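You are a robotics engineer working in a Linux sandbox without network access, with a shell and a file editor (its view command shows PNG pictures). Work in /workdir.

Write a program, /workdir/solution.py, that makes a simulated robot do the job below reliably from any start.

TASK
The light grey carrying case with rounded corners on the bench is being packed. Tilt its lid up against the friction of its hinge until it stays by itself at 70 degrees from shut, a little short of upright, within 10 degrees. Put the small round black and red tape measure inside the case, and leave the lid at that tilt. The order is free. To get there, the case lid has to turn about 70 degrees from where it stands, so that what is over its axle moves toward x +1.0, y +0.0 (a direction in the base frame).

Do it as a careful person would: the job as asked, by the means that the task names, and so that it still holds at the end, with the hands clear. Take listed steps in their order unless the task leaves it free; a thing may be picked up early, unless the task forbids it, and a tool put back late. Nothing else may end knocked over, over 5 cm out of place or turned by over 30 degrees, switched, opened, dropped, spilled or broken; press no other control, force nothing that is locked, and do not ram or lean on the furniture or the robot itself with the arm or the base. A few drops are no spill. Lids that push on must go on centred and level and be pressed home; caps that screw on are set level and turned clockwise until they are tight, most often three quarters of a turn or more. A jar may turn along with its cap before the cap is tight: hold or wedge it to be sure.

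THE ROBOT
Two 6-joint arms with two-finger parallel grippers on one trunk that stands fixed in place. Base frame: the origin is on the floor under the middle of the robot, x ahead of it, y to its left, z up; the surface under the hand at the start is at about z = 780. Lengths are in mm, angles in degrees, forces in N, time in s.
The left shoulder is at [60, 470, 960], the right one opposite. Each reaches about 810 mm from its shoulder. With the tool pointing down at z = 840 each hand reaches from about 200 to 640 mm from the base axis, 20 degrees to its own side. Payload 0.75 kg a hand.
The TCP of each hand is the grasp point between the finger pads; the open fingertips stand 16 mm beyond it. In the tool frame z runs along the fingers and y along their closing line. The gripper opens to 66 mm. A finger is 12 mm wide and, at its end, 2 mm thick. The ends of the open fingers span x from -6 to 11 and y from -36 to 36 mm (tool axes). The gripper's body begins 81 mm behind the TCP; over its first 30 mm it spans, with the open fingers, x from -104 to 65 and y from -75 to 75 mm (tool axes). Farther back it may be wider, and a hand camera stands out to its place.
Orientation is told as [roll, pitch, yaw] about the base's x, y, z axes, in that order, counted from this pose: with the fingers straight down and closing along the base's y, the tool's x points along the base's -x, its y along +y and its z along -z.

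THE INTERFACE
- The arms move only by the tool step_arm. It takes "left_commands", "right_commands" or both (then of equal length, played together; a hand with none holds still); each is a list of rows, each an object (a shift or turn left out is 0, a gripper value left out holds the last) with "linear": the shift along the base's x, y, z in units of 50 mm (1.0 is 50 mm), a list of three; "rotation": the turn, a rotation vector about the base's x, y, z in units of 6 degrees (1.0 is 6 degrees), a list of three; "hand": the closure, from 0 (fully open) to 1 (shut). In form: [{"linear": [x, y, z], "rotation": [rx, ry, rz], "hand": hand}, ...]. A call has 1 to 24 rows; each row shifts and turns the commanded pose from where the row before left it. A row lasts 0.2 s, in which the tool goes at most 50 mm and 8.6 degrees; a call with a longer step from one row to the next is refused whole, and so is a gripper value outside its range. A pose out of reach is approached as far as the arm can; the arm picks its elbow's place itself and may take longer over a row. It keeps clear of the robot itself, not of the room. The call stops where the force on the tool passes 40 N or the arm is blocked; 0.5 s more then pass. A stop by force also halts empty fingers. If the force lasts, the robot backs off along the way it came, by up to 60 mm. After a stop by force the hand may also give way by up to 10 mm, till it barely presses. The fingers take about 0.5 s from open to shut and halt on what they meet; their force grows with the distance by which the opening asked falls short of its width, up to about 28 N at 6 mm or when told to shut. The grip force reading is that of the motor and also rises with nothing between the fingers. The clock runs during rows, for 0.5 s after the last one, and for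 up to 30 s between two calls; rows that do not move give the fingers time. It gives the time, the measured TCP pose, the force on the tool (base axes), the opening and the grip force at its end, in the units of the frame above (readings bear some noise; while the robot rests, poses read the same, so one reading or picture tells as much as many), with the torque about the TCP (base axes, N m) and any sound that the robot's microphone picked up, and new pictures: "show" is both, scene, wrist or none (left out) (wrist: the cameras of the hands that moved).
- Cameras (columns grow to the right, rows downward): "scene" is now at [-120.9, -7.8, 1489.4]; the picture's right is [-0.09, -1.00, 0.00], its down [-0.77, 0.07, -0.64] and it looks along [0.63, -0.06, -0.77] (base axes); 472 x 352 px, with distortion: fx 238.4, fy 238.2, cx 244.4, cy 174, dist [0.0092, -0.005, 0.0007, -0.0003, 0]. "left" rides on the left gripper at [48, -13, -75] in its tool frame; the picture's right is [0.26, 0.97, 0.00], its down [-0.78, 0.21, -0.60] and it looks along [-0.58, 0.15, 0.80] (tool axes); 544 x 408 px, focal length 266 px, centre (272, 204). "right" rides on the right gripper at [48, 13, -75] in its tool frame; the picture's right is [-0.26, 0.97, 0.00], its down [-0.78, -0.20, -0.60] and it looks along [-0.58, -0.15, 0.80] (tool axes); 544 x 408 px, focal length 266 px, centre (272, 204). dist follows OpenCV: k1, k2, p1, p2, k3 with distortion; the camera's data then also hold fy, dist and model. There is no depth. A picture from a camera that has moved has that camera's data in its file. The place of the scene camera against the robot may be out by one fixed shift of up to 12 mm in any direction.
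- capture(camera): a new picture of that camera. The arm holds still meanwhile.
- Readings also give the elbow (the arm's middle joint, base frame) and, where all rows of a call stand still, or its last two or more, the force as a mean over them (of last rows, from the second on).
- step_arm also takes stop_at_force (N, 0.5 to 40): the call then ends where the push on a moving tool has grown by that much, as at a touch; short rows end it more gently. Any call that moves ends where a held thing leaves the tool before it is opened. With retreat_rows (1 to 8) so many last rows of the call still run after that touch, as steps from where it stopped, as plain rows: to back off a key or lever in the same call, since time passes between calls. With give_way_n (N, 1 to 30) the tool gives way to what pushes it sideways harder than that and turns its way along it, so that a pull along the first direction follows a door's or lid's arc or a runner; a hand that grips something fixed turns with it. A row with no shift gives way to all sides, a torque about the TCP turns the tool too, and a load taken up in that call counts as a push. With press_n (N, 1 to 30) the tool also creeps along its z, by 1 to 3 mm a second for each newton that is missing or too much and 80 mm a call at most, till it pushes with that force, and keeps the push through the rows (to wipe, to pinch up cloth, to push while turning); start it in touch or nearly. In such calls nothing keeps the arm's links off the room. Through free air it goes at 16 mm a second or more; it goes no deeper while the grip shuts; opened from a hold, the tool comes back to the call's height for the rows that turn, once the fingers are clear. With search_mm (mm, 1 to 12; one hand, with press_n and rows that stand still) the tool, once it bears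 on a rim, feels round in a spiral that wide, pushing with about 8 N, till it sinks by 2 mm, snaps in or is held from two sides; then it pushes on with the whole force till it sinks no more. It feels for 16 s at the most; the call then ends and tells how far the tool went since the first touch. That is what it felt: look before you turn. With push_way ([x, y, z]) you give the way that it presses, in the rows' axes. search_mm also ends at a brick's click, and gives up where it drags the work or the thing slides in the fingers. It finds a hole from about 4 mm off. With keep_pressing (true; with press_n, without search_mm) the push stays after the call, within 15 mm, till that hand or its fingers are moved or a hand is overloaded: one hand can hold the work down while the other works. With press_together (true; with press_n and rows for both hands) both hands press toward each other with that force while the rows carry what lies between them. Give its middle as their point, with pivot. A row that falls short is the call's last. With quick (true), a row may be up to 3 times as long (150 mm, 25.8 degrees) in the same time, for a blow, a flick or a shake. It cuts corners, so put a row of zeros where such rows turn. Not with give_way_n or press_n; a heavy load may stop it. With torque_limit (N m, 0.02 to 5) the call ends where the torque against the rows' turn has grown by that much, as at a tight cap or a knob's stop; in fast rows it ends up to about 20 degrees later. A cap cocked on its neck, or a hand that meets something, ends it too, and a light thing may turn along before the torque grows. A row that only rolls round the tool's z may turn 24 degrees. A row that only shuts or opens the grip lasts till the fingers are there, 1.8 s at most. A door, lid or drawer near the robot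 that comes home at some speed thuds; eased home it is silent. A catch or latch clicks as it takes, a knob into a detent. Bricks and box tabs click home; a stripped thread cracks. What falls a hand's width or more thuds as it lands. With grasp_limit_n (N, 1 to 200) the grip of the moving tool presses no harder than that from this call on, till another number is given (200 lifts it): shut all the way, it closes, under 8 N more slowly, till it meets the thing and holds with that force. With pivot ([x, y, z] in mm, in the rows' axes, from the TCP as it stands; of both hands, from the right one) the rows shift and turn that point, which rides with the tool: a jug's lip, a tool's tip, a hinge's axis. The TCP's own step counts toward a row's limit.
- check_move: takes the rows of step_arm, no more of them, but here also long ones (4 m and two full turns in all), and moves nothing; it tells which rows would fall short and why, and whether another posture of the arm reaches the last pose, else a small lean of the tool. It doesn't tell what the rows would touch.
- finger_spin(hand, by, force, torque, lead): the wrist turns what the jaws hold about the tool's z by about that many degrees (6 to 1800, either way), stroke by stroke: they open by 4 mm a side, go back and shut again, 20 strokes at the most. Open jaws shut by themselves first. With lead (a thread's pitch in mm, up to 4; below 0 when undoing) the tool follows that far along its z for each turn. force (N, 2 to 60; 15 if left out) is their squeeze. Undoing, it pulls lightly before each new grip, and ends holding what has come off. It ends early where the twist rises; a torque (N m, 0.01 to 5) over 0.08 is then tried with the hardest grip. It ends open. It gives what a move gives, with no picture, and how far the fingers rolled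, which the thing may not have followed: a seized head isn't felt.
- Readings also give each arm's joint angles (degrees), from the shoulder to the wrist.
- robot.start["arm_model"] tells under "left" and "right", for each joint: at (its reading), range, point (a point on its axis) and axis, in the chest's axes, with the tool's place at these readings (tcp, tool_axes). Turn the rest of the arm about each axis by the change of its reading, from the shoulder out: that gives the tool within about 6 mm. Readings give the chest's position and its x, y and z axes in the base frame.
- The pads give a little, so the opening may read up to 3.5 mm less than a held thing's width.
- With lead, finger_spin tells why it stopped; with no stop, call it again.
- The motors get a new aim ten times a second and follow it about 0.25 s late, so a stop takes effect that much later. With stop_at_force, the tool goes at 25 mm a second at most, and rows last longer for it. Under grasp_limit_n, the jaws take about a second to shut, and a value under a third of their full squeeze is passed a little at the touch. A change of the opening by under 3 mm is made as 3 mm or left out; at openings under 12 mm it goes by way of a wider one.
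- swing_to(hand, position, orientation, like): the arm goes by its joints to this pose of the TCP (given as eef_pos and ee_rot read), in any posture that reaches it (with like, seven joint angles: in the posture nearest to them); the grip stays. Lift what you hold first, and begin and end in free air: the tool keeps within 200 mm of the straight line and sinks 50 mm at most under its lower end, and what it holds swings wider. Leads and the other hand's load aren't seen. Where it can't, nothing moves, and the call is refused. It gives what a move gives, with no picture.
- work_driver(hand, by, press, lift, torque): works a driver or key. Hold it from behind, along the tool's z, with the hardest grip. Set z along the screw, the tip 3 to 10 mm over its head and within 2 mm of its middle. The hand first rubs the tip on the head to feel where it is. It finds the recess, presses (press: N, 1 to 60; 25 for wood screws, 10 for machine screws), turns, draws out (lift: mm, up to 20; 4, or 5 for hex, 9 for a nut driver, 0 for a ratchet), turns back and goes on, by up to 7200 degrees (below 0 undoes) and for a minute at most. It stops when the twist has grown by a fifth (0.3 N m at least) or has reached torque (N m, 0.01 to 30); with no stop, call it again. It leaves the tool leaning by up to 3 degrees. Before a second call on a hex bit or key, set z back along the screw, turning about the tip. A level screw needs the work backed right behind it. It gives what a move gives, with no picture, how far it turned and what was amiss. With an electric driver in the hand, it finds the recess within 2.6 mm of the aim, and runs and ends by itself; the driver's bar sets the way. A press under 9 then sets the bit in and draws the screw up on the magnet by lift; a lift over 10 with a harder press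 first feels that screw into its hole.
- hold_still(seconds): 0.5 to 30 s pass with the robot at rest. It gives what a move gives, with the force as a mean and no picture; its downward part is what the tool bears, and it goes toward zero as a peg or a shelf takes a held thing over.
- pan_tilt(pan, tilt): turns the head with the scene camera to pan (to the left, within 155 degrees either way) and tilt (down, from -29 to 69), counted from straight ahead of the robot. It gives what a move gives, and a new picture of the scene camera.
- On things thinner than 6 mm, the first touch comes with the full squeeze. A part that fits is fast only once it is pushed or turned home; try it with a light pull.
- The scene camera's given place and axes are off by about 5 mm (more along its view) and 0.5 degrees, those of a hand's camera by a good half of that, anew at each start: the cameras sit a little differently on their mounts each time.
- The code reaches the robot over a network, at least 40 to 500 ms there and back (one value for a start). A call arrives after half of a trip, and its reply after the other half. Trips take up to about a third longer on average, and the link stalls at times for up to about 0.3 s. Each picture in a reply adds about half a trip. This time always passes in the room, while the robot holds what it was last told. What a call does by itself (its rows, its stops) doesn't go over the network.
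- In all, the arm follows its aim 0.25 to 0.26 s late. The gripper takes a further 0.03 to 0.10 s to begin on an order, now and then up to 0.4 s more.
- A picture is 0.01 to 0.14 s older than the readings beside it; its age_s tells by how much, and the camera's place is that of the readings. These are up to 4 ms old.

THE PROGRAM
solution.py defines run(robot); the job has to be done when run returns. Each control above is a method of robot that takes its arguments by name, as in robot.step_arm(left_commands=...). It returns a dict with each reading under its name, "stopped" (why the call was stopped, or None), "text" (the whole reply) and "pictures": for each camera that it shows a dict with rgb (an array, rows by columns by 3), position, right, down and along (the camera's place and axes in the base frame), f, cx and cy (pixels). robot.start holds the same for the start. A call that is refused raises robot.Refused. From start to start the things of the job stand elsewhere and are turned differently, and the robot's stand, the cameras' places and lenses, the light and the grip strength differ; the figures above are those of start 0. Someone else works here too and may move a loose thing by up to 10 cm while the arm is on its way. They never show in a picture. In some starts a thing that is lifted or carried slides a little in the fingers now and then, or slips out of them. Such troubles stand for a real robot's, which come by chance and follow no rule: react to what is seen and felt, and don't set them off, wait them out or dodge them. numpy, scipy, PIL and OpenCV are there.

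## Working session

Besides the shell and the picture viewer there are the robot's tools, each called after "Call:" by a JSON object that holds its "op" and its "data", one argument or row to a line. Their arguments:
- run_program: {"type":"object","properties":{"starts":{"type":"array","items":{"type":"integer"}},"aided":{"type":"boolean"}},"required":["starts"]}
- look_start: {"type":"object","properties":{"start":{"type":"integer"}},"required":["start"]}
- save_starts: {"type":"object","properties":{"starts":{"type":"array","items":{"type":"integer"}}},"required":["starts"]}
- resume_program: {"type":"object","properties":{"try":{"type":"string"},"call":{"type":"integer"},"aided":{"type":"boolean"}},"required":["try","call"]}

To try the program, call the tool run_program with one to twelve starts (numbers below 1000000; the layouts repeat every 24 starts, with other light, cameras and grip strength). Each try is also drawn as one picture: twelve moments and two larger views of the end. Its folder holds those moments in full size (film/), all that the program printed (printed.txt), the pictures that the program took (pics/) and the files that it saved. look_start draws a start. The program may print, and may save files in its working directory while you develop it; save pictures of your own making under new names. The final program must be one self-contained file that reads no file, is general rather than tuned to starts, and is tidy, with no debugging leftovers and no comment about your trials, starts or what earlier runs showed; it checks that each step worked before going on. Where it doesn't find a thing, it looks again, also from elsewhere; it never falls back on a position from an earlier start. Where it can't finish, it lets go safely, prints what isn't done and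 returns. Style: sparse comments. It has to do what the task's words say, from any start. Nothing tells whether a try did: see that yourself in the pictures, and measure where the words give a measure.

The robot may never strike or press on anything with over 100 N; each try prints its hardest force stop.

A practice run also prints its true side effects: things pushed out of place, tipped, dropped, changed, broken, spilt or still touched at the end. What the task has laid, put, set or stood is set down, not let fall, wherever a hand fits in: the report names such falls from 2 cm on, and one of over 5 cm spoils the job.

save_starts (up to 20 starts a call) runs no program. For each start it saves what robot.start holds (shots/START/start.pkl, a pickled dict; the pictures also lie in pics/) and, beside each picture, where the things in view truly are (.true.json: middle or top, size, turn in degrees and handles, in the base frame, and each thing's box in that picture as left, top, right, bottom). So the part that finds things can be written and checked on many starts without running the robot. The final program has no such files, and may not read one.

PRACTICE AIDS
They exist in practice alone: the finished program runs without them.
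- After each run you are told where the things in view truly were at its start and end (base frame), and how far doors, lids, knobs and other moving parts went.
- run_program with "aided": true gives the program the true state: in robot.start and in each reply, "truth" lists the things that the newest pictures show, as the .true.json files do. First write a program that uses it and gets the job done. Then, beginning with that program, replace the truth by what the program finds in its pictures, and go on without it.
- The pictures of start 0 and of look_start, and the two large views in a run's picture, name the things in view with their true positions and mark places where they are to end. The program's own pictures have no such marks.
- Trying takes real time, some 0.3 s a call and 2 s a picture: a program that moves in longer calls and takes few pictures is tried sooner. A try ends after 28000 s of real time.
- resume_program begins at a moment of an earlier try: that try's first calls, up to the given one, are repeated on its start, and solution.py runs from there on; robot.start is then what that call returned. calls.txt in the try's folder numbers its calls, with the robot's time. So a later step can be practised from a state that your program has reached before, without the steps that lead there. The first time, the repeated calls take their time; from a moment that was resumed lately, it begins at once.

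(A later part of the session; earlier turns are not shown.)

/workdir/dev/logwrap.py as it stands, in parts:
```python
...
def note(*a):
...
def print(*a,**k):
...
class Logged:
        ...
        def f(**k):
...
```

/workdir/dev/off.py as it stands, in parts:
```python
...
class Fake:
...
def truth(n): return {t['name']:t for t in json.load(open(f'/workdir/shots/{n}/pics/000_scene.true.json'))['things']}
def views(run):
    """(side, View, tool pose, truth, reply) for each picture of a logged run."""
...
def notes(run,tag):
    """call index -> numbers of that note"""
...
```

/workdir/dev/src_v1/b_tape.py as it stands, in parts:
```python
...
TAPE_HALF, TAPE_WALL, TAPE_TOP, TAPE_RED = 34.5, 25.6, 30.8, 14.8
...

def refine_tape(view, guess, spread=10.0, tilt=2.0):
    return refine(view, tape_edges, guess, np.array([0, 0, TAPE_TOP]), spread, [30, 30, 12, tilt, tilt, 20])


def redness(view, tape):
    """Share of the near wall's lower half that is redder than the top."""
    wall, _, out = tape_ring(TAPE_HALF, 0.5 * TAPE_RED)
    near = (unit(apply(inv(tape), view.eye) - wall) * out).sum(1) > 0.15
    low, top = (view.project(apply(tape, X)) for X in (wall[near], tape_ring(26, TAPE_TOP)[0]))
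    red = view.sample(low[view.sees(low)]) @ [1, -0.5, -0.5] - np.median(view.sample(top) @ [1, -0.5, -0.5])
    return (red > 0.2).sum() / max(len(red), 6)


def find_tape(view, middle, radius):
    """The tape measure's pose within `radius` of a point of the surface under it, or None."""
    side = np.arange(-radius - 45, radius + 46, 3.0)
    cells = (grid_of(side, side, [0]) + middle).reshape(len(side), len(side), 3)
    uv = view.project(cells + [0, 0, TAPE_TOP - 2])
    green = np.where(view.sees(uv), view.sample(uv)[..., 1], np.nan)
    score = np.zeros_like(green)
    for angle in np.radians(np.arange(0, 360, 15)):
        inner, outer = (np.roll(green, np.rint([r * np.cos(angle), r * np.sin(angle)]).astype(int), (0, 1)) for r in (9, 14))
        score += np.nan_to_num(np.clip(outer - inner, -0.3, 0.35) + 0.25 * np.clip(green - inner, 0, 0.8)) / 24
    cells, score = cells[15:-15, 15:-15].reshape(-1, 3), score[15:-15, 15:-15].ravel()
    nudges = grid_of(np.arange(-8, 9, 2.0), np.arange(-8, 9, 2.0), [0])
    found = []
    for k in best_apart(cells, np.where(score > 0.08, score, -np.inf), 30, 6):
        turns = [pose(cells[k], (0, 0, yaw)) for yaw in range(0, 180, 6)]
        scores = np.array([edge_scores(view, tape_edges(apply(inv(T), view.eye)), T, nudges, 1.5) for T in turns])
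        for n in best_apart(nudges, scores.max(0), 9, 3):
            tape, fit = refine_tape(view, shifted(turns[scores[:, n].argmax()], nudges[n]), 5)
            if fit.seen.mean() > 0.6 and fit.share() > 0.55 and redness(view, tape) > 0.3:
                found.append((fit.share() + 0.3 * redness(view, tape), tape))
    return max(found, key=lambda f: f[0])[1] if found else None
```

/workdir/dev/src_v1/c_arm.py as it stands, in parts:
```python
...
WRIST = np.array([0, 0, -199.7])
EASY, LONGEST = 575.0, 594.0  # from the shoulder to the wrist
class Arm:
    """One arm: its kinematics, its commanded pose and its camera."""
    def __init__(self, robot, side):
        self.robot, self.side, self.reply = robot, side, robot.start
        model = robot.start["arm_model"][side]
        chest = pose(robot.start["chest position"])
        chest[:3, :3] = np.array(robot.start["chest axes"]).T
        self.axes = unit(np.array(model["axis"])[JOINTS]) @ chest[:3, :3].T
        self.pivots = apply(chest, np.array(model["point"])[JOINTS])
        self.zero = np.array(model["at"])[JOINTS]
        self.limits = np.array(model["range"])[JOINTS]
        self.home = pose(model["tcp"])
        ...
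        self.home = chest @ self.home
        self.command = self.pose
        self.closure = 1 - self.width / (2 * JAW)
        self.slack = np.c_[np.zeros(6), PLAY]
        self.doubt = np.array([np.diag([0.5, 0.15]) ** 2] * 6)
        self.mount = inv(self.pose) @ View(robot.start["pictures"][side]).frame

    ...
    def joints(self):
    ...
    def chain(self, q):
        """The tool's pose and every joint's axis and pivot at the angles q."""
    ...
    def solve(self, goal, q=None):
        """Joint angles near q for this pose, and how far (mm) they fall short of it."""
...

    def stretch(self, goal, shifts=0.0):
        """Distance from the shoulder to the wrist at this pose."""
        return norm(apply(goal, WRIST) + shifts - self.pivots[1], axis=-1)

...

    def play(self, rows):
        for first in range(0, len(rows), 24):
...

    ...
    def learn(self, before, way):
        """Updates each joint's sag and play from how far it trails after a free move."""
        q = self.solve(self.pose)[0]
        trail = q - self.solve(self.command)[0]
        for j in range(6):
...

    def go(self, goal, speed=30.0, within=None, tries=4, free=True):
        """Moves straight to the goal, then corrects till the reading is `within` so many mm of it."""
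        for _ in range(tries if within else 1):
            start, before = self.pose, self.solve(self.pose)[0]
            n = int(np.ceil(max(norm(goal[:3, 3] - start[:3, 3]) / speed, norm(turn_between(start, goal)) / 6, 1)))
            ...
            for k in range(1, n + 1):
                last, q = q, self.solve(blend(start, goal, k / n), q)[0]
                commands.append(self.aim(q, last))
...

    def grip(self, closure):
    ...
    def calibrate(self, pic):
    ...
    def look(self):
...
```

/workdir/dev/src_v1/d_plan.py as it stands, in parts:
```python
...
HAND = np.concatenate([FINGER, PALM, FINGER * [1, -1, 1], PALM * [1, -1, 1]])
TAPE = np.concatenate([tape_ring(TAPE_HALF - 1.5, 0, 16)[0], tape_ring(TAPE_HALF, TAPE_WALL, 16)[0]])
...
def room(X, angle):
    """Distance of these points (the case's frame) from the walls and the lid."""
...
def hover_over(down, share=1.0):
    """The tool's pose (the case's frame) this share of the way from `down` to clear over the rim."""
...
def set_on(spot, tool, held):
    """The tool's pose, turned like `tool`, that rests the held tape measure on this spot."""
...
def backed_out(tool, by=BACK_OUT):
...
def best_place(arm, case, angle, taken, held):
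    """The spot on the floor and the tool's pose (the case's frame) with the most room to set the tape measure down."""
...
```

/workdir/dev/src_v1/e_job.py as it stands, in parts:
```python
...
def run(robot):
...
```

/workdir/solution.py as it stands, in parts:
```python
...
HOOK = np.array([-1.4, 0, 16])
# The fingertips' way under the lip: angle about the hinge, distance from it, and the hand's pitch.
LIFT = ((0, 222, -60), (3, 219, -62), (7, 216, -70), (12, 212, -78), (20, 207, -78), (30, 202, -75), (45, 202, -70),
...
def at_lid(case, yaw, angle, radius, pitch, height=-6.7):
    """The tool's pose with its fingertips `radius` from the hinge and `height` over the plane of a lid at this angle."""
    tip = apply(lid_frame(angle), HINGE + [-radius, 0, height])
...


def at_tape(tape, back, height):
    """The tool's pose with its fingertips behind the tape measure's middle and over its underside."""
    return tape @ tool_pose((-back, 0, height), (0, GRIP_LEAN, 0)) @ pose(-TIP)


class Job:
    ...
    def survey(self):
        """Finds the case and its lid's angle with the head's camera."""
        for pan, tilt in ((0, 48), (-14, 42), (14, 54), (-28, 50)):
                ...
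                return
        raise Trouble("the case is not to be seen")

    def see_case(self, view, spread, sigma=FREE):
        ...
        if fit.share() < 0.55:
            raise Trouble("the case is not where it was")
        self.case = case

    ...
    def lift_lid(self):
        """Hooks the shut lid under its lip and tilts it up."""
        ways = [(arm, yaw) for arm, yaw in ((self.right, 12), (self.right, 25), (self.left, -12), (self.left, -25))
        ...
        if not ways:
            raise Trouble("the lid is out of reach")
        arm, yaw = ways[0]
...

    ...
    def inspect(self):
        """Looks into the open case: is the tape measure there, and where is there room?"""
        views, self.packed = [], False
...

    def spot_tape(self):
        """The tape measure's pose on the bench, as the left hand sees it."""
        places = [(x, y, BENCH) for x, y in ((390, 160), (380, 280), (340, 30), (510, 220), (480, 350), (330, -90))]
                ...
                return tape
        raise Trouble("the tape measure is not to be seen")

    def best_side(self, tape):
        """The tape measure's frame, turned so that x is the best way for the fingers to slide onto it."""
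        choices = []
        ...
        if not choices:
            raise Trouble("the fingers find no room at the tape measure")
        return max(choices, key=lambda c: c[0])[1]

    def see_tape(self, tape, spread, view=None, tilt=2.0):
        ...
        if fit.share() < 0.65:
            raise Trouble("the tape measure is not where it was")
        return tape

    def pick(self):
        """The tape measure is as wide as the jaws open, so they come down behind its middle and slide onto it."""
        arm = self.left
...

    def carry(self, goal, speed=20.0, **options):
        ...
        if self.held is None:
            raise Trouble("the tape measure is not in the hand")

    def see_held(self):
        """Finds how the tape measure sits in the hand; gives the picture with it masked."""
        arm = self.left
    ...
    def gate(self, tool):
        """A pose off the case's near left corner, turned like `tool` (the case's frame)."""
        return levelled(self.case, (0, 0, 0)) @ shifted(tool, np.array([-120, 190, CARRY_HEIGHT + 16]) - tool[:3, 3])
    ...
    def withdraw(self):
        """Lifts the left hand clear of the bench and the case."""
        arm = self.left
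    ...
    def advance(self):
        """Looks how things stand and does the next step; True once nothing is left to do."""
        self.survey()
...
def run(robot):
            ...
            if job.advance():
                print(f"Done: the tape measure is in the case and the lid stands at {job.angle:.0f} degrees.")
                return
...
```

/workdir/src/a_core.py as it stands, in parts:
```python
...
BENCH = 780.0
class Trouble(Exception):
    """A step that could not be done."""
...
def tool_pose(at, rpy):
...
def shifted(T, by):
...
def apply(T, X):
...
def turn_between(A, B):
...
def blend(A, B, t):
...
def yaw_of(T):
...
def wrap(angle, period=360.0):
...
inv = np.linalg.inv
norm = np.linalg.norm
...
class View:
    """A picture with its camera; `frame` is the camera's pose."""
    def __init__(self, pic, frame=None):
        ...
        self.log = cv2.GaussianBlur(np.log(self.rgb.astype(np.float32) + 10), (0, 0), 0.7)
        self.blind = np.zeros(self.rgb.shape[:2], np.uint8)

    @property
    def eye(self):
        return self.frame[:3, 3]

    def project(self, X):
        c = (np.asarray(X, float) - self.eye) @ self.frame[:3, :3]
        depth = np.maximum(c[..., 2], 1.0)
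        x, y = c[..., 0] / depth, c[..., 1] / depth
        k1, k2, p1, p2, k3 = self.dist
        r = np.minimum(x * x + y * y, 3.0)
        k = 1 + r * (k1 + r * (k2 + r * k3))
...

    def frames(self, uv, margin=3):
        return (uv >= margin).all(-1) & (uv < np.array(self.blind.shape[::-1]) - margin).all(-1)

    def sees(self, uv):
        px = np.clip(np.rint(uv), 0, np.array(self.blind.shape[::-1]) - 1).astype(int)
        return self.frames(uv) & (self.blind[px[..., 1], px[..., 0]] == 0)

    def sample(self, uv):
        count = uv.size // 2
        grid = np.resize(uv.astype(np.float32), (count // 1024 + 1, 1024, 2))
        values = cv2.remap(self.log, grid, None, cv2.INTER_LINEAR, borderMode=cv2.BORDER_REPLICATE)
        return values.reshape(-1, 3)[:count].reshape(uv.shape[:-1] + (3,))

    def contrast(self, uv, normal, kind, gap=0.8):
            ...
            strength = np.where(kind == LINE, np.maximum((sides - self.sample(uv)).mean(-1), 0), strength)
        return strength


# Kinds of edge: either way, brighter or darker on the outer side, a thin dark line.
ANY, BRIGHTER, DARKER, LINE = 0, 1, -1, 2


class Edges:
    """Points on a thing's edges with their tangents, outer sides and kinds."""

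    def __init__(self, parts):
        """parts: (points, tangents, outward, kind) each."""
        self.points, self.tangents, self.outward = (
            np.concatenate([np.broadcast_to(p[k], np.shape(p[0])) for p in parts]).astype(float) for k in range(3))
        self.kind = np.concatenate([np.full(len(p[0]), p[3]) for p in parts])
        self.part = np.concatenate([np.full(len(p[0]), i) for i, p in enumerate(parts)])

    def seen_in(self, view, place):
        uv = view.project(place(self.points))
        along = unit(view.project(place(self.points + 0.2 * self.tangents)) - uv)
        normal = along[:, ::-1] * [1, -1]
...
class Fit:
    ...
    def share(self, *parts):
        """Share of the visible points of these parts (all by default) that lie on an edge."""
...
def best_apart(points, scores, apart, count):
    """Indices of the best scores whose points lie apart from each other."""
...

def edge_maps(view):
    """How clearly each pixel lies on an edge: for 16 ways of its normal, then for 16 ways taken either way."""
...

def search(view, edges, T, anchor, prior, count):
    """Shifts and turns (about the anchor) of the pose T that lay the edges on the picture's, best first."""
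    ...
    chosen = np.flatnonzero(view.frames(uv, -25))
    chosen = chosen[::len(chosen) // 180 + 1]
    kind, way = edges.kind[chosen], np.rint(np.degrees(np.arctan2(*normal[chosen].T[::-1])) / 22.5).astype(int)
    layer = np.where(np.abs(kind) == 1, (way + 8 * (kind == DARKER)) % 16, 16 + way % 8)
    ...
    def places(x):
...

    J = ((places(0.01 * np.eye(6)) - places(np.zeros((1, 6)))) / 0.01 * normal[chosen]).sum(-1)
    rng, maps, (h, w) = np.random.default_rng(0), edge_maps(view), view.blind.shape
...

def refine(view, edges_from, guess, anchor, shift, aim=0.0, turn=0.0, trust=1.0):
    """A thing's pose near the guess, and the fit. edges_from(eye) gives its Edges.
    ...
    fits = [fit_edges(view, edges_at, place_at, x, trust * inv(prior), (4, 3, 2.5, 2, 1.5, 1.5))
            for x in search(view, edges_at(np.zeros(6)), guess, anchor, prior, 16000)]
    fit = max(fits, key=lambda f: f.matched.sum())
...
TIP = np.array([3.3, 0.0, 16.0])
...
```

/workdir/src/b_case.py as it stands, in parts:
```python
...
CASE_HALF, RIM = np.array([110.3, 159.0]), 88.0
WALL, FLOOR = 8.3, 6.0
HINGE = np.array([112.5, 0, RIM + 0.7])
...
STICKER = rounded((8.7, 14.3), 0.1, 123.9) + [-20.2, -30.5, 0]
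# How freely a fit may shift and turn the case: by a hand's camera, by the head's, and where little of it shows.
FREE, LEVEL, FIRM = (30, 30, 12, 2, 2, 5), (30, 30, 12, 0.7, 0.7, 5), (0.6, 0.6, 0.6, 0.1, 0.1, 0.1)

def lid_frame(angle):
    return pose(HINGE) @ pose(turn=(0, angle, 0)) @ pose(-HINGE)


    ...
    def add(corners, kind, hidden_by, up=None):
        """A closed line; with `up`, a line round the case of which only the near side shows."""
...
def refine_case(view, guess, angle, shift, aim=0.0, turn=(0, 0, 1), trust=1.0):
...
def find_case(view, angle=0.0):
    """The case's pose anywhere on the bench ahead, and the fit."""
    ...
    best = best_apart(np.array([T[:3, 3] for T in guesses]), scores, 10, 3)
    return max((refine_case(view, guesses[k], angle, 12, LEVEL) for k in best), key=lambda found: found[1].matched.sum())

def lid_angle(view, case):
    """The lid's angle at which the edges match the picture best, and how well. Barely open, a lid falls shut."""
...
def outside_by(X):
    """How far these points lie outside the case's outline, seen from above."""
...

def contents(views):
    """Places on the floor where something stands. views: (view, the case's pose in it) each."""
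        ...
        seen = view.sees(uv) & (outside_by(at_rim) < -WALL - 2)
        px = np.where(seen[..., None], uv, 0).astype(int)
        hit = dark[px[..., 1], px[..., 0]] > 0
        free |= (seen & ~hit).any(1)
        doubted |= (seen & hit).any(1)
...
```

```bash
cd /workdir; python3 - <<'E'
s=open('src/a_core.py').read()
old=s[s.index("def edge_maps(view)"):s.index("def search(view")]
s=s.replace(old,'')
s=s.replace('''        return strength


# Kinds''','''        return strength

    def near_edge(self, reach):
        """How clear an edge lies within reach of each pixel (0 to 255), for 16 ways of its normal and 8 taken either way."""
        if not self.maps:
            gx, gy = (cv2.Sobel(self.log, -1, dx, 1 - dx, scale=0.2) for dx in (1, 0))
            maps = np.zeros((3, 8) + self.blind.shape, np.float32)
            for k, angle in enumerate(np.radians(22.5 * np.arange(8), dtype=np.float32)):
                across, along = np.cos(angle) * gx + np.sin(angle) * gy, np.cos(angle) * gy - np.sin(angle) * gx
                grey = across.mean(-1)
                either = np.abs(grey) + 0.3 * norm(across - grey[..., None], axis=-1)
                maps[:, k] = np.maximum(np.array([grey, -grey, either]) - 1.5 * np.abs(along.mean(-1)) - 0.02, 0)
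            self.maps[0] = (255 * maps / (maps + 0.05) * (self.blind == 0)).astype(np.uint8).reshape(24, *self.blind.shape)
        if reach not in self.maps:
            spot = np.ones((2 * reach - 1,) * 2, np.uint8)
            self.maps[reach] = np.array([cv2.blur(cv2.dilate(m, spot), (2 * reach + 1,) * 2) for m in self.maps[0]])
        return self.maps[reach]


# Kinds''')
s=s.replace('''        self.blind = np.zeros(self.rgb.shape[:2], np.uint8)
''','''        self.blind = np.zeros(self.rgb.shape[:2], np.uint8)
        self.maps = {}
''')
old=s[s.index("    def frames(self"):s.index("    def sample")]
new='''    def frames(self, uv, margin=3):
        h, w = self.blind.shape
        return (uv[..., 0] >= margin) & (uv[..., 0] < w - margin) & (uv[..., 1] >= margin) & (uv[..., 1] < h - margin)

    def pixels(self, uv):
        h, w = self.blind.shape
        return np.clip(uv[..., 1] + 0.5, 0, h - 1).astype(int), np.clip(uv[..., 0] + 0.5, 0, w - 1).astype(int)

    def sees(self, uv):
        return self.frames(uv) & (self.blind[self.pixels(uv)] == 0)

'''
s=s.replace(old,new)
old=s[s.index("    J = ((places(0.01"):s.index("def refine(view")]
new='''    J = ((places(0.01 * np.eye(6)) - places(np.zeros((1, 6)))) / 0.01 * normal[chosen]).sum(-1) / np.sqrt(len(chosen))
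    rng = np.random.default_rng(0)
    count = int(np.clip(30 * np.sqrt(np.linalg.det(np.eye(6) + prior @ J @ J.T / 4)), 600, 24000))
    x = rng.normal(size=(count, 1, 6)) @ np.linalg.cholesky(prior).T
    for reach, keep in ((5, count // 120), (4, count // 200), (3, count // 400), (2, count // 800), (2, 0), (1, 0), (1, 0)):
        uv = places(x.reshape(-1, 6))
        score = np.where(view.sees(uv), view.near_edge(reach)[(layer, *view.pixels(uv))], 75).mean(1).reshape(x.shape[:2])
        score -= 0.5 * (x @ inv(prior) * x).sum(-1)
        best = x[np.arange(len(x)), score.argmax(1)][np.argsort(-score.max(1))[:keep + 12]]
        jitter = np.linalg.cholesky(inv(J @ J.T * 12 / reach ** 2 + 6 * inv(prior)))
        x = best[:, None] + rng.normal(size=(len(best), 36, 6)) @ jitter.T
        x[:, 0] = best
    return best[best_apart(best @ J, -np.arange(len(best)), 2.0, 3)]


'''
s=s.replace(old,new).replace("def search(view, edges, T, anchor, prior, count):","def search(view, edges, T, anchor, prior):").replace("guess, anchor, prior, 16000)","guess, anchor, prior)")
s=s.replace('''    chosen = chosen[::len(chosen) // 180 + 1]
''','''    if len(chosen) < 6:
        return np.zeros((1, 6))
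    chosen = chosen[::len(chosen) // 180 + 1]
''')
open('src/a_core.py','w').write(s)

s=open('src/b_case.py').read()
s=s[:s.index("# How freely a fit")]+s[s.index("\n\ndef lid_frame"):]
s=s.replace("refine_case(view, guesses[k], angle, 12, LEVEL)","refine_case(view, guesses[k], angle, 7, 0.5, (0, 0, 3))")
s=s.replace('''        px = np.where(seen[..., None], uv, 0).astype(int)
        hit = dark[px[..., 1], px[..., 0]] > 0
''','''        hit = dark[view.pixels(uv)] > 0
''')
open('src/b_case.py','w').write(s)

s=open('src/b_tape.py').read()
old=s[s.index("def refine_tape"):s.index("def redness")]
new='''def refine_tape(view, guess, shift, aim=1.0, turn=(1, 1, 6)):
    return refine(view, tape_edges, guess, (0, 0, TAPE_TOP), shift, aim, np.array(turn))


'''
s=s.replace(old,new).replace("nudges[n]), 5)","nudges[n]), 3, 0.5)")
open('src/b_tape.py','w').write(s)

s=open('src/c_arm.py').read()
s=s.replace('''        self.command = self.pose
        self.closure''','''        self.skew, self.shift = np.zeros(6), np.zeros(3)
        self.command = self.read
        self.closure''')
s=s.replace("self.mount = inv(self.pose) @","self.mount = inv(self.read) @")
old=s[s.index("    @property\n    def pose"):s.index("    @property\n    def joints")]
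new='''    @property
    def read(self):
        return tool_pose(self.reply[self.side + "_eef_pos"], self.reply[self.side + "_ee_rot"])

    @property
    def pose(self):
        """The tool's pose with the wrist's known errors taken out."""
        return shifted(self.chain(self.solve(self.read)[0] + self.skew)[0], self.shift)

'''
s=s.replace(old,new)
old=s[s.index("    def stretch"):s.index("    def play")]
new='''    def joints_for(self, goal, q):
        q, short = self.solve(shifted(goal, -self.shift), q + self.skew)
        return q - self.skew, short

    def correct(self, turn):
        """Takes in that the hand is truly turned by this much more, as an error of the wrist's joints."""
        before, axes = self.pose, self.chain(self.joints + self.skew)[1][3:]
        self.skew[3:] += np.linalg.solve(axes @ axes.T + 0.01 * np.eye(3), axes @ turn)
        self.shift += before[:3, 3] - self.pose[:3, 3]
        return self.pose @ inv(before)

    def stretch(self, goal, shifts=0.0):
        """Distance from the shoulder to the wrist at this pose."""
        return norm(apply(goal, WRIST) + shifts - self.shift - self.pivots[1], axis=-1)

    def reaches(self, *goals):
        q = self.joints
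        for goal in goals:
            q, short = self.joints_for(goal, q)
            if short > 1 or self.stretch(goal) > LONGEST:
                return False
        return True

'''
s=s.replace(old,new)
s=s.replace('''                self.command = self.pose
                raise''','''                self.command = self.read
                raise''')
s=s.replace("q = self.solve(self.pose)[0]\n        trail","q = self.solve(self.read)[0]\n        trail")
s=s.replace("start, before = self.pose, self.solve(self.pose)[0]","start, before = self.pose, self.solve(self.read)[0]")
s=s.replace("self.solve(blend(start, goal, k / n), q)[0]","self.joints_for(blend(start, goal, k / n), q)[0]")
open('src/c_arm.py','w').write(s)
E
cat > dev/t28.py <<'E'
exec(open('/workdir/dev/off.py').read())
import time
from multiprocessing import Pool
def true_case(tr):
    l=tr['case lid'];ax=np.array(l['axis']);yaw=np.degrees(np.arctan2(-ax[0],ax[1]))
    return pose(l['pivot'],(0,0,yaw))@pose((-111,0,-88)),l['now']
def one(run):
    N=notes(run,'case');NT=notes(run,'tape');out=[];rng=np.random.default_rng(1);t=time.time();first=set();tp=[]
    for c,v,P,tr,k in views(run):
        if k in N and k<45 and c not in first:
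            C,ang=true_case(tr);first.add(c)
            out.append([round(float(refine_case(v,shifted(C,rng.normal(size=3)*[9,7,5]),0 if ang<5 else ang+1.3+rng.normal(),10,3)[1].share()),2) for _ in range(5)])
        if k in NT:
            x=NT[k];T=P@inv(pose(turn=x[6:9])@tool_pose((0,0,0),(0,-8,0)));T=shifted(T,np.array(x[:3])-T[:3,3])
            tp.append('%.2f/%.2f'%(x[9],refine_tape(v,shifted(T,rng.normal(size=3)*3),4)[1].share()))
    return '%s %s %s %.0f s'%(run[9:],out,' '.join(tp),time.time()-t)
def scene(n):
    v=View(Fake(n).start['pictures']['scene']);t=time.time();C,fit=find_case(v);c=truth(n)['case lid']['pivot'];t1=time.time()
    T=find_tape(v,np.array([400,100,BENCH]),280);tr=truth(n)['tape measure']
    return '%d %s %.1f %.2f %s %s %.0f+%.0f s'%(n,(C[:3,3]-[c[0]-111,c[1],780]).round(),yaw_of(C),fit.share(),lid_angle(v,C)[0],None if T is None else (T[:3,3]-[*tr['centre'][:2],780]).round(),t1-t,time.time()-t1)
with Pool(2) as p:
    print('\n'.join(p.map(one,[f'012_start{n}' for n in range(2,14)])))
    r=p.map(scene,range(40));print('\n'.join(a+' | '+b for a,b in zip(r[::2],r[1::2])))
E
OMP_NUM_THREADS=1 OPENBLAS_NUM_THREADS=1 python3 dev/t28.py
```

```text
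Traceback (most recent call last):
  File "/workdir/dev/t28.py", line 1, in <module>
    exec(open('/workdir/dev/off.py').read())
    ~~~~^^^^^^^^^^^^^^^^^^^^^^^^^^^^^^^^^^^^
  File "<string>", line 2, in <module>
  File "<string>", line 816, in <module>
  File "<string>", line 857, in Job
NameError: name 'FREE' is not defined
```

```bash
cd /workdir; cat > src/e_job.py <<'E'
# ---------------------------------------------------------------- the job

GOAL = 70.0
HOOK = np.array([-1.4, 0, 16])
# The fingertips' way under the lip: angle about the hinge, distance from it, and the hand's pitch.
LIFT = ((0, 222, -60), (3, 219, -62), (7, 216, -70), (12, 212, -78), (20, 207, -78), (30, 202, -75), (45, 202, -70),
        (58, 202, -66), (66, 202, -64), (GOAL + 4, 202, -62))
GRIP_HEIGHT, GRIP_LEAN = 10.0, -8.0
CARRY_HEIGHT = RIM + 60


def levelled(case):
    return pose(apply(case, (0, 0, RIM)) - (0, 0, RIM), (0, 0, yaw_of(case)))


def at_lid(case, yaw, angle, radius, pitch, height=-6.7):
    """The tool's pose with its fingertips `radius` from the hinge and `height` over the plane of a lid at this angle."""
    return case @ tool_pose(apply(lid_frame(angle), HINGE + [-radius, 0, height]), (0, pitch, yaw)) @ pose(-HOOK)


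def at_tape(tape, back, height):
    """The tool's pose with its fingertips behind the tape measure's middle and over its underside."""
    return tape @ tool_pose((-back, 0, height), (0, GRIP_LEAN, 0)) @ pose(-TIP)


class Job:
    def __init__(self, robot):
        self.robot = robot
        self.left, self.right = Arm(robot, "left"), Arm(robot, "right")
        self.scene = self.case = self.taken = self.held = self.picked_at = None
        self.angle, self.packed = 0.0, False

    def park(self, arm):
        side = 1 if arm is self.left else -1
        goal = tool_pose((300, 400 * side, 1150), (0, 0, -15 * side))
        if norm(arm.pose[:3, 3] - goal[:3, 3]) > 100:
            arm.go(goal)

    def prepare(self):
        for arm in (self.left, self.right):
            self.park(arm)
            if arm.calibrate(self.robot.start["pictures"][arm.side]):
                continue
            for pitch in (-15, -35, 10):
                arm.go(tool_pose(arm.pose[:3, 3], (0, pitch, 0)))
                if arm.calibrate(self.robot.capture(camera=arm.side)["pictures"][arm.side]):
                    break

    def survey(self):
        """Finds the case and its lid's angle with the head's camera."""
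        for pan, tilt in ((0, 48), (-14, 42), (14, 54), (-28, 50)):
            self.scene = View(self.robot.pan_tilt(pan=pan, tilt=tilt)["pictures"]["scene"])
            found = []
            for angle in (0.0, GOAL):
                case, fit = find_case(self.scene, angle)
                for _ in range(2):
                    angle, score = lid_angle(self.scene, case)
                    case, fit = refine_case(self.scene, levelled(case), angle, 5, 0.5)
                note("survey", case[:3, 3], yaw_of(case), angle, score, fit.share())
                if fit.share() > 0.5:
                    found.append((score + fit.share(), levelled(case), angle))
            if found:
                _, self.case, self.angle = max(found, key=lambda f: f[0])
                return
        raise Trouble("the case is not to be seen")

    def see_case(self, arm, view, shift, aim=1.0, trust=1.0):
        """Finds the case in a hand's picture. As it stands level, it also shows how the hand is truly turned."""
        case, fit = refine_case(view, self.case, self.angle, shift, aim, (0, 0, 0.5), trust)
        note("case", case[:3, 3], turn_between(self.case, case), fit.share(), fit.seen.sum(), arm.skew[3:])
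        if fit.share() < 0.55:
            raise Trouble("the case is not where it was")
        fix = arm.correct(turn_between(case, self.case))
        view.frame, self.case = fix @ view.frame, levelled(fix @ case)

    def see_lid(self, view):
        shares = {angle: refine_case(view, self.case, angle, 1.5, 0.5)[1].share() for angle in self.angle + np.arange(-6, 7, 1.5)}
        self.angle = max(shares, key=shares.get)
        note("lid", self.angle, [round(float(f), 2) for f in shares.values()])

    # ------------------------------------------------------------ the lid

    def lift_lid(self):
        """Hooks the shut lid under its lip and tilts it up."""
        ways = [(arm, yaw) for arm, yaw in ((self.right, 12), (self.right, 25), (self.left, -12), (self.left, -25))
                if arm.reaches(*(at_lid(self.case, yaw, *step) for step in LIFT))]
        if not ways:
            raise Trouble("the lid is out of reach")
        arm, yaw = ways[0]
        angle = 0.0
        try:
            arm.go(at_lid(self.case, yaw, 0, 312, -40, 70))
            self.see_case(arm, arm.look(), 10, 3.5)
            for radius, speed, within, shift in ((277, 30, None, 4), (242, 15, 1.5, 2), (234, 6, 1.5, 2)):
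                arm.go(at_lid(self.case, yaw, 0, radius, -60), speed, within)
                self.see_case(arm, arm.look(), shift, shift / 3)
                note("hook", apply(inv(self.case) @ arm.pose, HOOK))
            arm.grip(0.92)
            for angle, radius, pitch in LIFT:
                arm.go(at_lid(self.case, yaw, angle, radius, pitch), 4 if angle < 15 else 10, free=False)
        finally:
            if angle > 60:
                arm.go(at_lid(self.case, yaw, 58, 227, -62, -20), 10)
            elif arm.width < 50:
                arm.go(at_lid(self.case, yaw, angle, 280, -60), 10)
            arm.grip(0)
            arm.go(self.case @ tool_pose((-170, -5 * yaw, 300), (0, -30, yaw)))
            self.park(arm)

    # ------------------------------------------------------------ the tape measure

    def inspect(self):
        """Looks into the open case: is the tape measure there, and where is there room?"""
        arm, views, self.packed = self.left, [], False
        for at, yaw, shift in (((-115, 188, 220), -50, 10), ((-64, 112, 168), -70, 3)):
            arm.go(self.case @ tool_pose(at, (0, -10, yaw)))
            view = arm.look()
            self.see_case(arm, view, shift, shift / 3)
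            if not views:
                self.see_lid(view)
                self.see_case(arm, view, 2)
            views.append((view, self.case))
            tape = find_tape(view, apply(self.case, (0, 0, FLOOR)), 130)
            if tape is not None and outside_by((inv(self.case) @ tape)[:3, 3]) < -TAPE_HALF:
                note("inside", (inv(self.case) @ tape)[:3, 3])
                self.packed = True
                return
        self.taken = np.concatenate(contents(views))
        note("contents", [len(c) for c in contents(views)])

    def spot_tape(self):
        """The tape measure's pose on the bench, as the left hand sees it."""
        places = [(x, y, BENCH) for x, y in ((390, 160), (380, 280), (340, 30), (510, 220), (480, 350), (330, -90))]
        seen = find_tape(self.scene, np.array([400, 100, BENCH]), 280)
        for place in ([] if seen is None else [(*seen[:2, 3], BENCH)]) + places:
            self.left.go(tool_pose(np.add(place, (-60, 60, 170)), (0, 0, -45)))
            tape = find_tape(self.left.look(), np.array(place), 140)
            note("spot", np.array(place), None if tape is None else tape[:3, 3])
            if tape is not None:
                return tape
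        raise Trouble("the tape measure is not to be seen")

    def best_side(self, tape):
        """The tape measure's frame, turned so that x is the best way for the fingers to slide onto it."""
        choices = []
        for turn in (0, 90, 180, 270):
            turned = tape @ pose(turn=(0, 0, turn))
            poses = [at_tape(turned, 34, 110), at_tape(turned, 34, GRIP_HEIGHT), at_tape(turned, 9, GRIP_HEIGHT)]
            twist = abs(wrap(yaw_of(turned) + 30))
            clear = min(room(apply(inv(self.case) @ T, HAND), self.angle).min() for T in poses)
            if twist < 135 and clear > 2 and self.left.reaches(*poses):
                choices.append((min(clear, 15) - 0.03 * twist - (6 if turn % 180 else 0), turned))
        if not choices:
            raise Trouble("the fingers find no room at the tape measure")
        return max(choices, key=lambda c: c[0])[1]

    def see_tape(self, tape, shift, view=None, turn=(1, 1, 6)):
        tape, fit = refine_tape(view or self.left.look(), tape, shift, 0.7, turn)
        note("tape", tape[:3, 3], "tip", apply(inv(tape) @ self.left.pose, TIP),
             turn_between(at_tape(np.eye(4), 0, 0), inv(tape) @ self.left.pose), fit.share())
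        if fit.share() < 0.6:
            raise Trouble("the tape measure is not where it was")
        return tape

    def pick(self):
        """The tape measure is as wide as the jaws open, so they come down behind its middle and slide onto it."""
        arm = self.left
        tape = self.best_side(self.spot_tape())
        arm.go(at_tape(tape, 25, 110))
        tape = self.see_tape(tape, 6)
        for back, height, speed, within in ((34, 45, 15, 1.5), (34, GRIP_HEIGHT, 8, 1.5), (22, GRIP_HEIGHT, 4, 1.0)):
            arm.go(at_tape(tape, back, height), speed, within, 3)
            tape = self.see_tape(tape, 2.5)
        for _ in range(3):
            arm.go(at_tape(tape, 9, GRIP_HEIGHT), 4)
            tape = self.see_tape(tape, 3)
            if apply(inv(tape) @ arm.pose, TIP)[0] > -14.5:
                break
        self.picked_at = arm.pose
        self.held = inv(arm.pose) @ tape
        arm.grip(1)
        self.carry(shifted(arm.pose, (0, 0, 20)), 8)
        self.see_held()

    def carry(self, goal, speed=20.0, **options):
        try:
            self.left.go(goal, speed, **options)
        finally:
            if self.left.width < 50:
                self.held = None
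        if self.held is None:
            raise Trouble("the tape measure is not in the hand")

    def see_held(self):
        """Finds how the tape measure sits in the hand; gives the picture with it masked."""
        arm = self.left
        view = arm.look()
        tape = self.see_tape(arm.pose @ self.held, 4, view, (6, 6, 6))
        self.held = inv(arm.pose) @ tape
        outline = view.project(apply(tape, TAPE * [1.15, 1.15, 1.3]))
        cv2.fillConvexPoly(view.blind, cv2.convexHull(outline.astype(np.int32)), 1)
        return view

    def gate(self, tool):
        """A pose off the case's near left corner, turned like `tool` (the case's frame)."""
        return self.case @ shifted(tool, np.array([-120, 190, CARRY_HEIGHT]) - tool[:3, 3])

    def put_in(self):
        arm = self.left
        spot, down = best_place(arm, self.case, self.angle, self.taken, self.held)
        self.carry(shifted(arm.pose, (0, 0, max(self.case[2, 3] + CARRY_HEIGHT - arm.pose[2, 3], 0))))
        self.carry(self.gate(hover_over(down)))
        self.see_case(arm, self.see_held(), 4, 1, 15)
        self.carry(self.case @ hover_over(set_on(spot, down, self.held)))
        self.see_case(arm, self.see_held(), 3, 0.7, 20)
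        spot, down = best_place(arm, self.case, self.angle, self.taken, self.held)
        note("place", spot, Rotation.from_matrix(down[:3, :3] @ np.diag([-1, 1, -1])).as_euler("xyz", degrees=True), arm.stretch(self.case @ down))
        self.carry(self.case @ hover_over(down), 10)
        self.carry(self.case @ hover_over(down, 0.42), 10, within=2.5, tries=2)
        self.see_held()
        down = set_on(spot, down, self.held)
        self.carry(self.case @ hover_over(down, 0.12), 8, within=2.5, tries=2)
        self.carry(self.case @ shifted(down, (0, 0, -2)), 4, free=False)
        note("down", (inv(self.case) @ arm.pose)[:3, 3] - down[:3, 3])
        self.let_go()
        arm.go(self.case @ hover_over(backed_out(down), 0.4), 8)
        arm.go(self.case @ hover_over(backed_out(down), 1.3), 15)
        arm.go(self.gate(hover_over(down)))

    def let_go(self):
        arm = self.left
        self.held = None
        arm.grip(0)
        arm.go(shifted(backed_out(arm.pose), (0, 0, -3)), 4, free=False)

    def withdraw(self):
        """Lifts the left hand clear of the bench and the case."""
        arm = self.left
        height = BENCH + CARRY_HEIGHT
        if arm.pose[2, 3] < height - 20:
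            arm.go(shifted(arm.pose, (0, 0, height - arm.pose[2, 3])), 15)
        if self.held is None:
            if arm.closure > 0.1:
                arm.grip(0)
            self.park(arm)

    def advance(self):
        """Looks how things stand and does the next step; True once nothing is left to do."""
        self.survey()
        if self.angle == 0:
            self.lift_lid()
            return False
        self.inspect()
        if not self.packed:
            if self.held is None:
                self.pick()
            self.put_in()
        self.withdraw()
        return self.packed


def run(robot):
    job = Job(robot)
    job.prepare()
    for _ in range(7):
        try:
            if job.advance():
                print(f"Done: the tape measure is in the case and the lid stands at {job.angle:.0f} degrees.")
                return
        except Trouble as trouble:
            print("Looking again:", trouble)
            job.withdraw()
E
OMP_NUM_THREADS=1 OPENBLAS_NUM_THREADS=1 python3 dev/t28.py
```

```text
2 [[0.82, 0.81, 0.81, 0.82, 0.82]]  2 s
3 [[0.88, 0.88, 0.87, 0.88, 0.87], [0.66, 0.67, 0.68, 0.65, 0.68]] 0.82/0.81 0.84/0.83 0.84/0.81 0.82/0.83 0.79/0.79 0.71/0.71 0.72/0.71 0.77/0.73 0.75/0.77 0.72/0.77 0.63/0.66 6 s
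4 [[0.86, 0.87, 0.86, 0.88, 0.86], [0.84, 0.78, 0.84, 0.73, 0.79]]  4 s
5 [[0.78, 0.78, 0.78, 0.78, 0.8], [0.91, 0.85, 0.91, 0.82, 0.88]] 0.87/0.87 0.82/0.80 0.75/0.75 0.82/0.82 0.81/0.80 0.74/0.73 0.93/0.91 5 s
6 [[0.86, 0.87, 0.86, 0.86, 0.87], [0.76, 0.72, 0.74, 0.71, 0.75]] 0.86/0.84 0.71/0.71 0.72/0.71 0.67/0.68 0.76/0.71 0.74/0.72 0.81/0.80 5 s
7 [[0.87, 0.87, 0.88, 0.88, 0.86], [0.75, 0.67, 0.73, 0.64, 0.69]] 0.87/0.87 0.89/0.83 0.89/0.90 0.91/0.88 0.91/0.90 0.87/0.87 0.80/0.81 5 s
8 [[0.76, 0.78, 0.78, 0.76, 0.77], [0.76, 0.7, 0.74, 0.7, 0.73]] 0.81/0.78 0.74/0.74 0.72/0.72 0.72/0.71 0.79/0.72 0.72/0.70 0.80/0.78 0.85/0.79 0.79/0.78 0.87/0.86 0.83/0.81 6 s
9 [[0.76, 0.77, 0.74, 0.76, 0.76], [0.83, 0.76, 0.83, 0.75, 0.78]] 0.99/0.98 0.99/0.99 0.99/0.99 0.99/0.98 0.98/1.00 0.97/0.97 0.84/0.83 5 s
10 [[0.86, 0.87, 0.87, 0.86, 0.88], [0.83, 0.77, 0.83, 0.75, 0.78]] 0.96/0.96 0.98/0.98 0.98/0.99 1.00/0.98 0.99/0.98 0.98/0.97 0.92/0.91 5 s
11 [[0.79, 0.79, 0.78, 0.79, 0.78]]  2 s
12 [[0.84, 0.84, 0.84, 0.84, 0.83], [0.89, 0.79, 0.89, 0.82, 0.85]] 0.99/0.99 1.00/1.00 1.00/0.99 1.00/1.00 1.00/0.98 0.97/0.97 0.98/0.98 5 s
13 [[0.88, 0.88, 0.87, 0.86, 0.87], [0.77, 0.7, 0.74, 0.67, 0.73]]  3 s
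0 [18.  3.  2.] 0.3 0.72 0.0 [13.  2.  3.] 2+2 s | 1 [ 6. -3.  1.] -0.9 0.71 0.0 [ 3. -1.  2.] 3+2 s
2 [-7.  3.  4.] -0.7 0.74 0.0 [-12.   3.   2.] 3+2 s | 3 [-1. -4.  0.] -0.9 0.69 0.0 [-6. -3.  7.] 3+2 s
4 [ 3. -2. -3.] -0.2 0.72 0.0 [-3. -3.  3.] 3+2 s | 5 [ 1. -2. -3.] -0.3 0.74 0.0 [-4. -1.  1.] 2+2 s
6 [ 0. -1.  5.] -1.0 0.62 0.0 [1. 4. 2.] 2+2 s | 7 [ 5. 10.  3.] 0.2 0.74 0.0 [ 2. 12. -0.] 2+2 s
8 [7. 0. 8.] -1.3 0.76 0.0 [10.  6.  1.] 2+2 s | 9 [ 5. -2. -1.] -0.6 0.71 0.0 [-1. -1.  2.] 2+2 s
10 [-1. -1.  3.] -0.0 0.75 0.0 [-1.  1. -2.] 2+2 s | 11 [-3. -3.  0.] -0.8 0.63 0.0 [-4. -1.  2.] 2+2 s
12 [ 8. -2.  4.] -0.9 0.72 0.0 [7. 0. 1.] 2+2 s | 13 [ 5.  7. -0.] -0.6 0.74 0.0 [3. 8. 1.] 2+2 s
14 [ 1. -3.  1.] -1.0 0.78 0.0 [-0. -1. -0.] 2+2 s | 15 [ 6. -5.  2.] -0.1 0.72 0.0 [-0. -5.  5.] 3+2 s
16 [ 5. 12.  2.] -0.9 0.71 0.0 [ 4. 14.  1.] 3+2 s | 17 [-5. -1.  0.] -0.6 0.71 0.0 [-8. -2.  2.] 3+2 s
18 [ 5. -2.  2.] -0.8 0.70 0.0 [7. 1. 0.] 3+2 s | 19 [-8. -4. -1.] -1.6 0.69 0.0 [-11.  -5.   0.] 3+2 s
20 [8. 4. 8.] -1.1 0.72 0.0 [-3.  4. 18.] 2+2 s | 21 [ 4.  6. -1.] -0.1 0.69 0.0 [0. 6. 0.] 2+2 s
22 [0. 7. 1.] -0.4 0.72 0.0 [-5.  7.  5.] 2+2 s | 23 [10.  6. -1.] 0.2 0.72 0.0 [ 5.  5. -0.] 2+2 s
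24 [-2. -6. -6.] -0.6 0.72 0.0 [-8. -7.  2.] 3+2 s | 25 [ 0.  1. -5.] -0.3 0.73 0.0 [-7.  0.  2.] 3+2 s
26 [5. 3. 7.] -0.8 0.76 0.0 [-1.  4. 15.] 3+2 s | 27 [-5. -0. -4.] -0.4 0.66 0.0 [-10.  -2.  -2.] 2+2 s
28 [ 3. -5. -4.] -0.5 0.67 0.0 [-13. -13.  17.] 3+2 s | 29 [ 9. -9. -0.] 0.2 0.71 0.0 [ 5. -9.  2.] 3+2 s
30 [ 12. -14.   4.] -1.5 0.65 0.0 [ 15. -11.  -0.] 2+2 s | 31 [16.  1. -2.] -0.5 0.71 0.0 [13.  1. -0.] 2+2 s
32 [-3. -7.  1.] -1.0 0.68 0.0 [-4. -5.  1.] 2+2 s | 33 [10. -4.  3.] -0.4 0.71 0.0 [ 5. -3.  6.] 2+2 s
34 [-3. -2.  3.] -1.2 0.75 0.0 [-4.  2. -0.] 2+1 s | 35 [18. -1.  8.] -0.7 0.70 0.0 [23.  5.  1.] 2+2 s
36 [  4. -11.  -3.] -0.9 0.74 0.0 [ 2. -9.  1.] 2+2 s | 37 [ 7. -8. -9.] -0.4 0.69 0.0 [  0. -10.  -0.] 2+2 s
38 [ 2.  1. -2.] -0.4 0.72 0.0 [-3.  1. -0.] 2+2 s | 39 [  5. -10.   1.] -1.0 0.75 0.0 [  0. -10.   5.] 2+1 s
```

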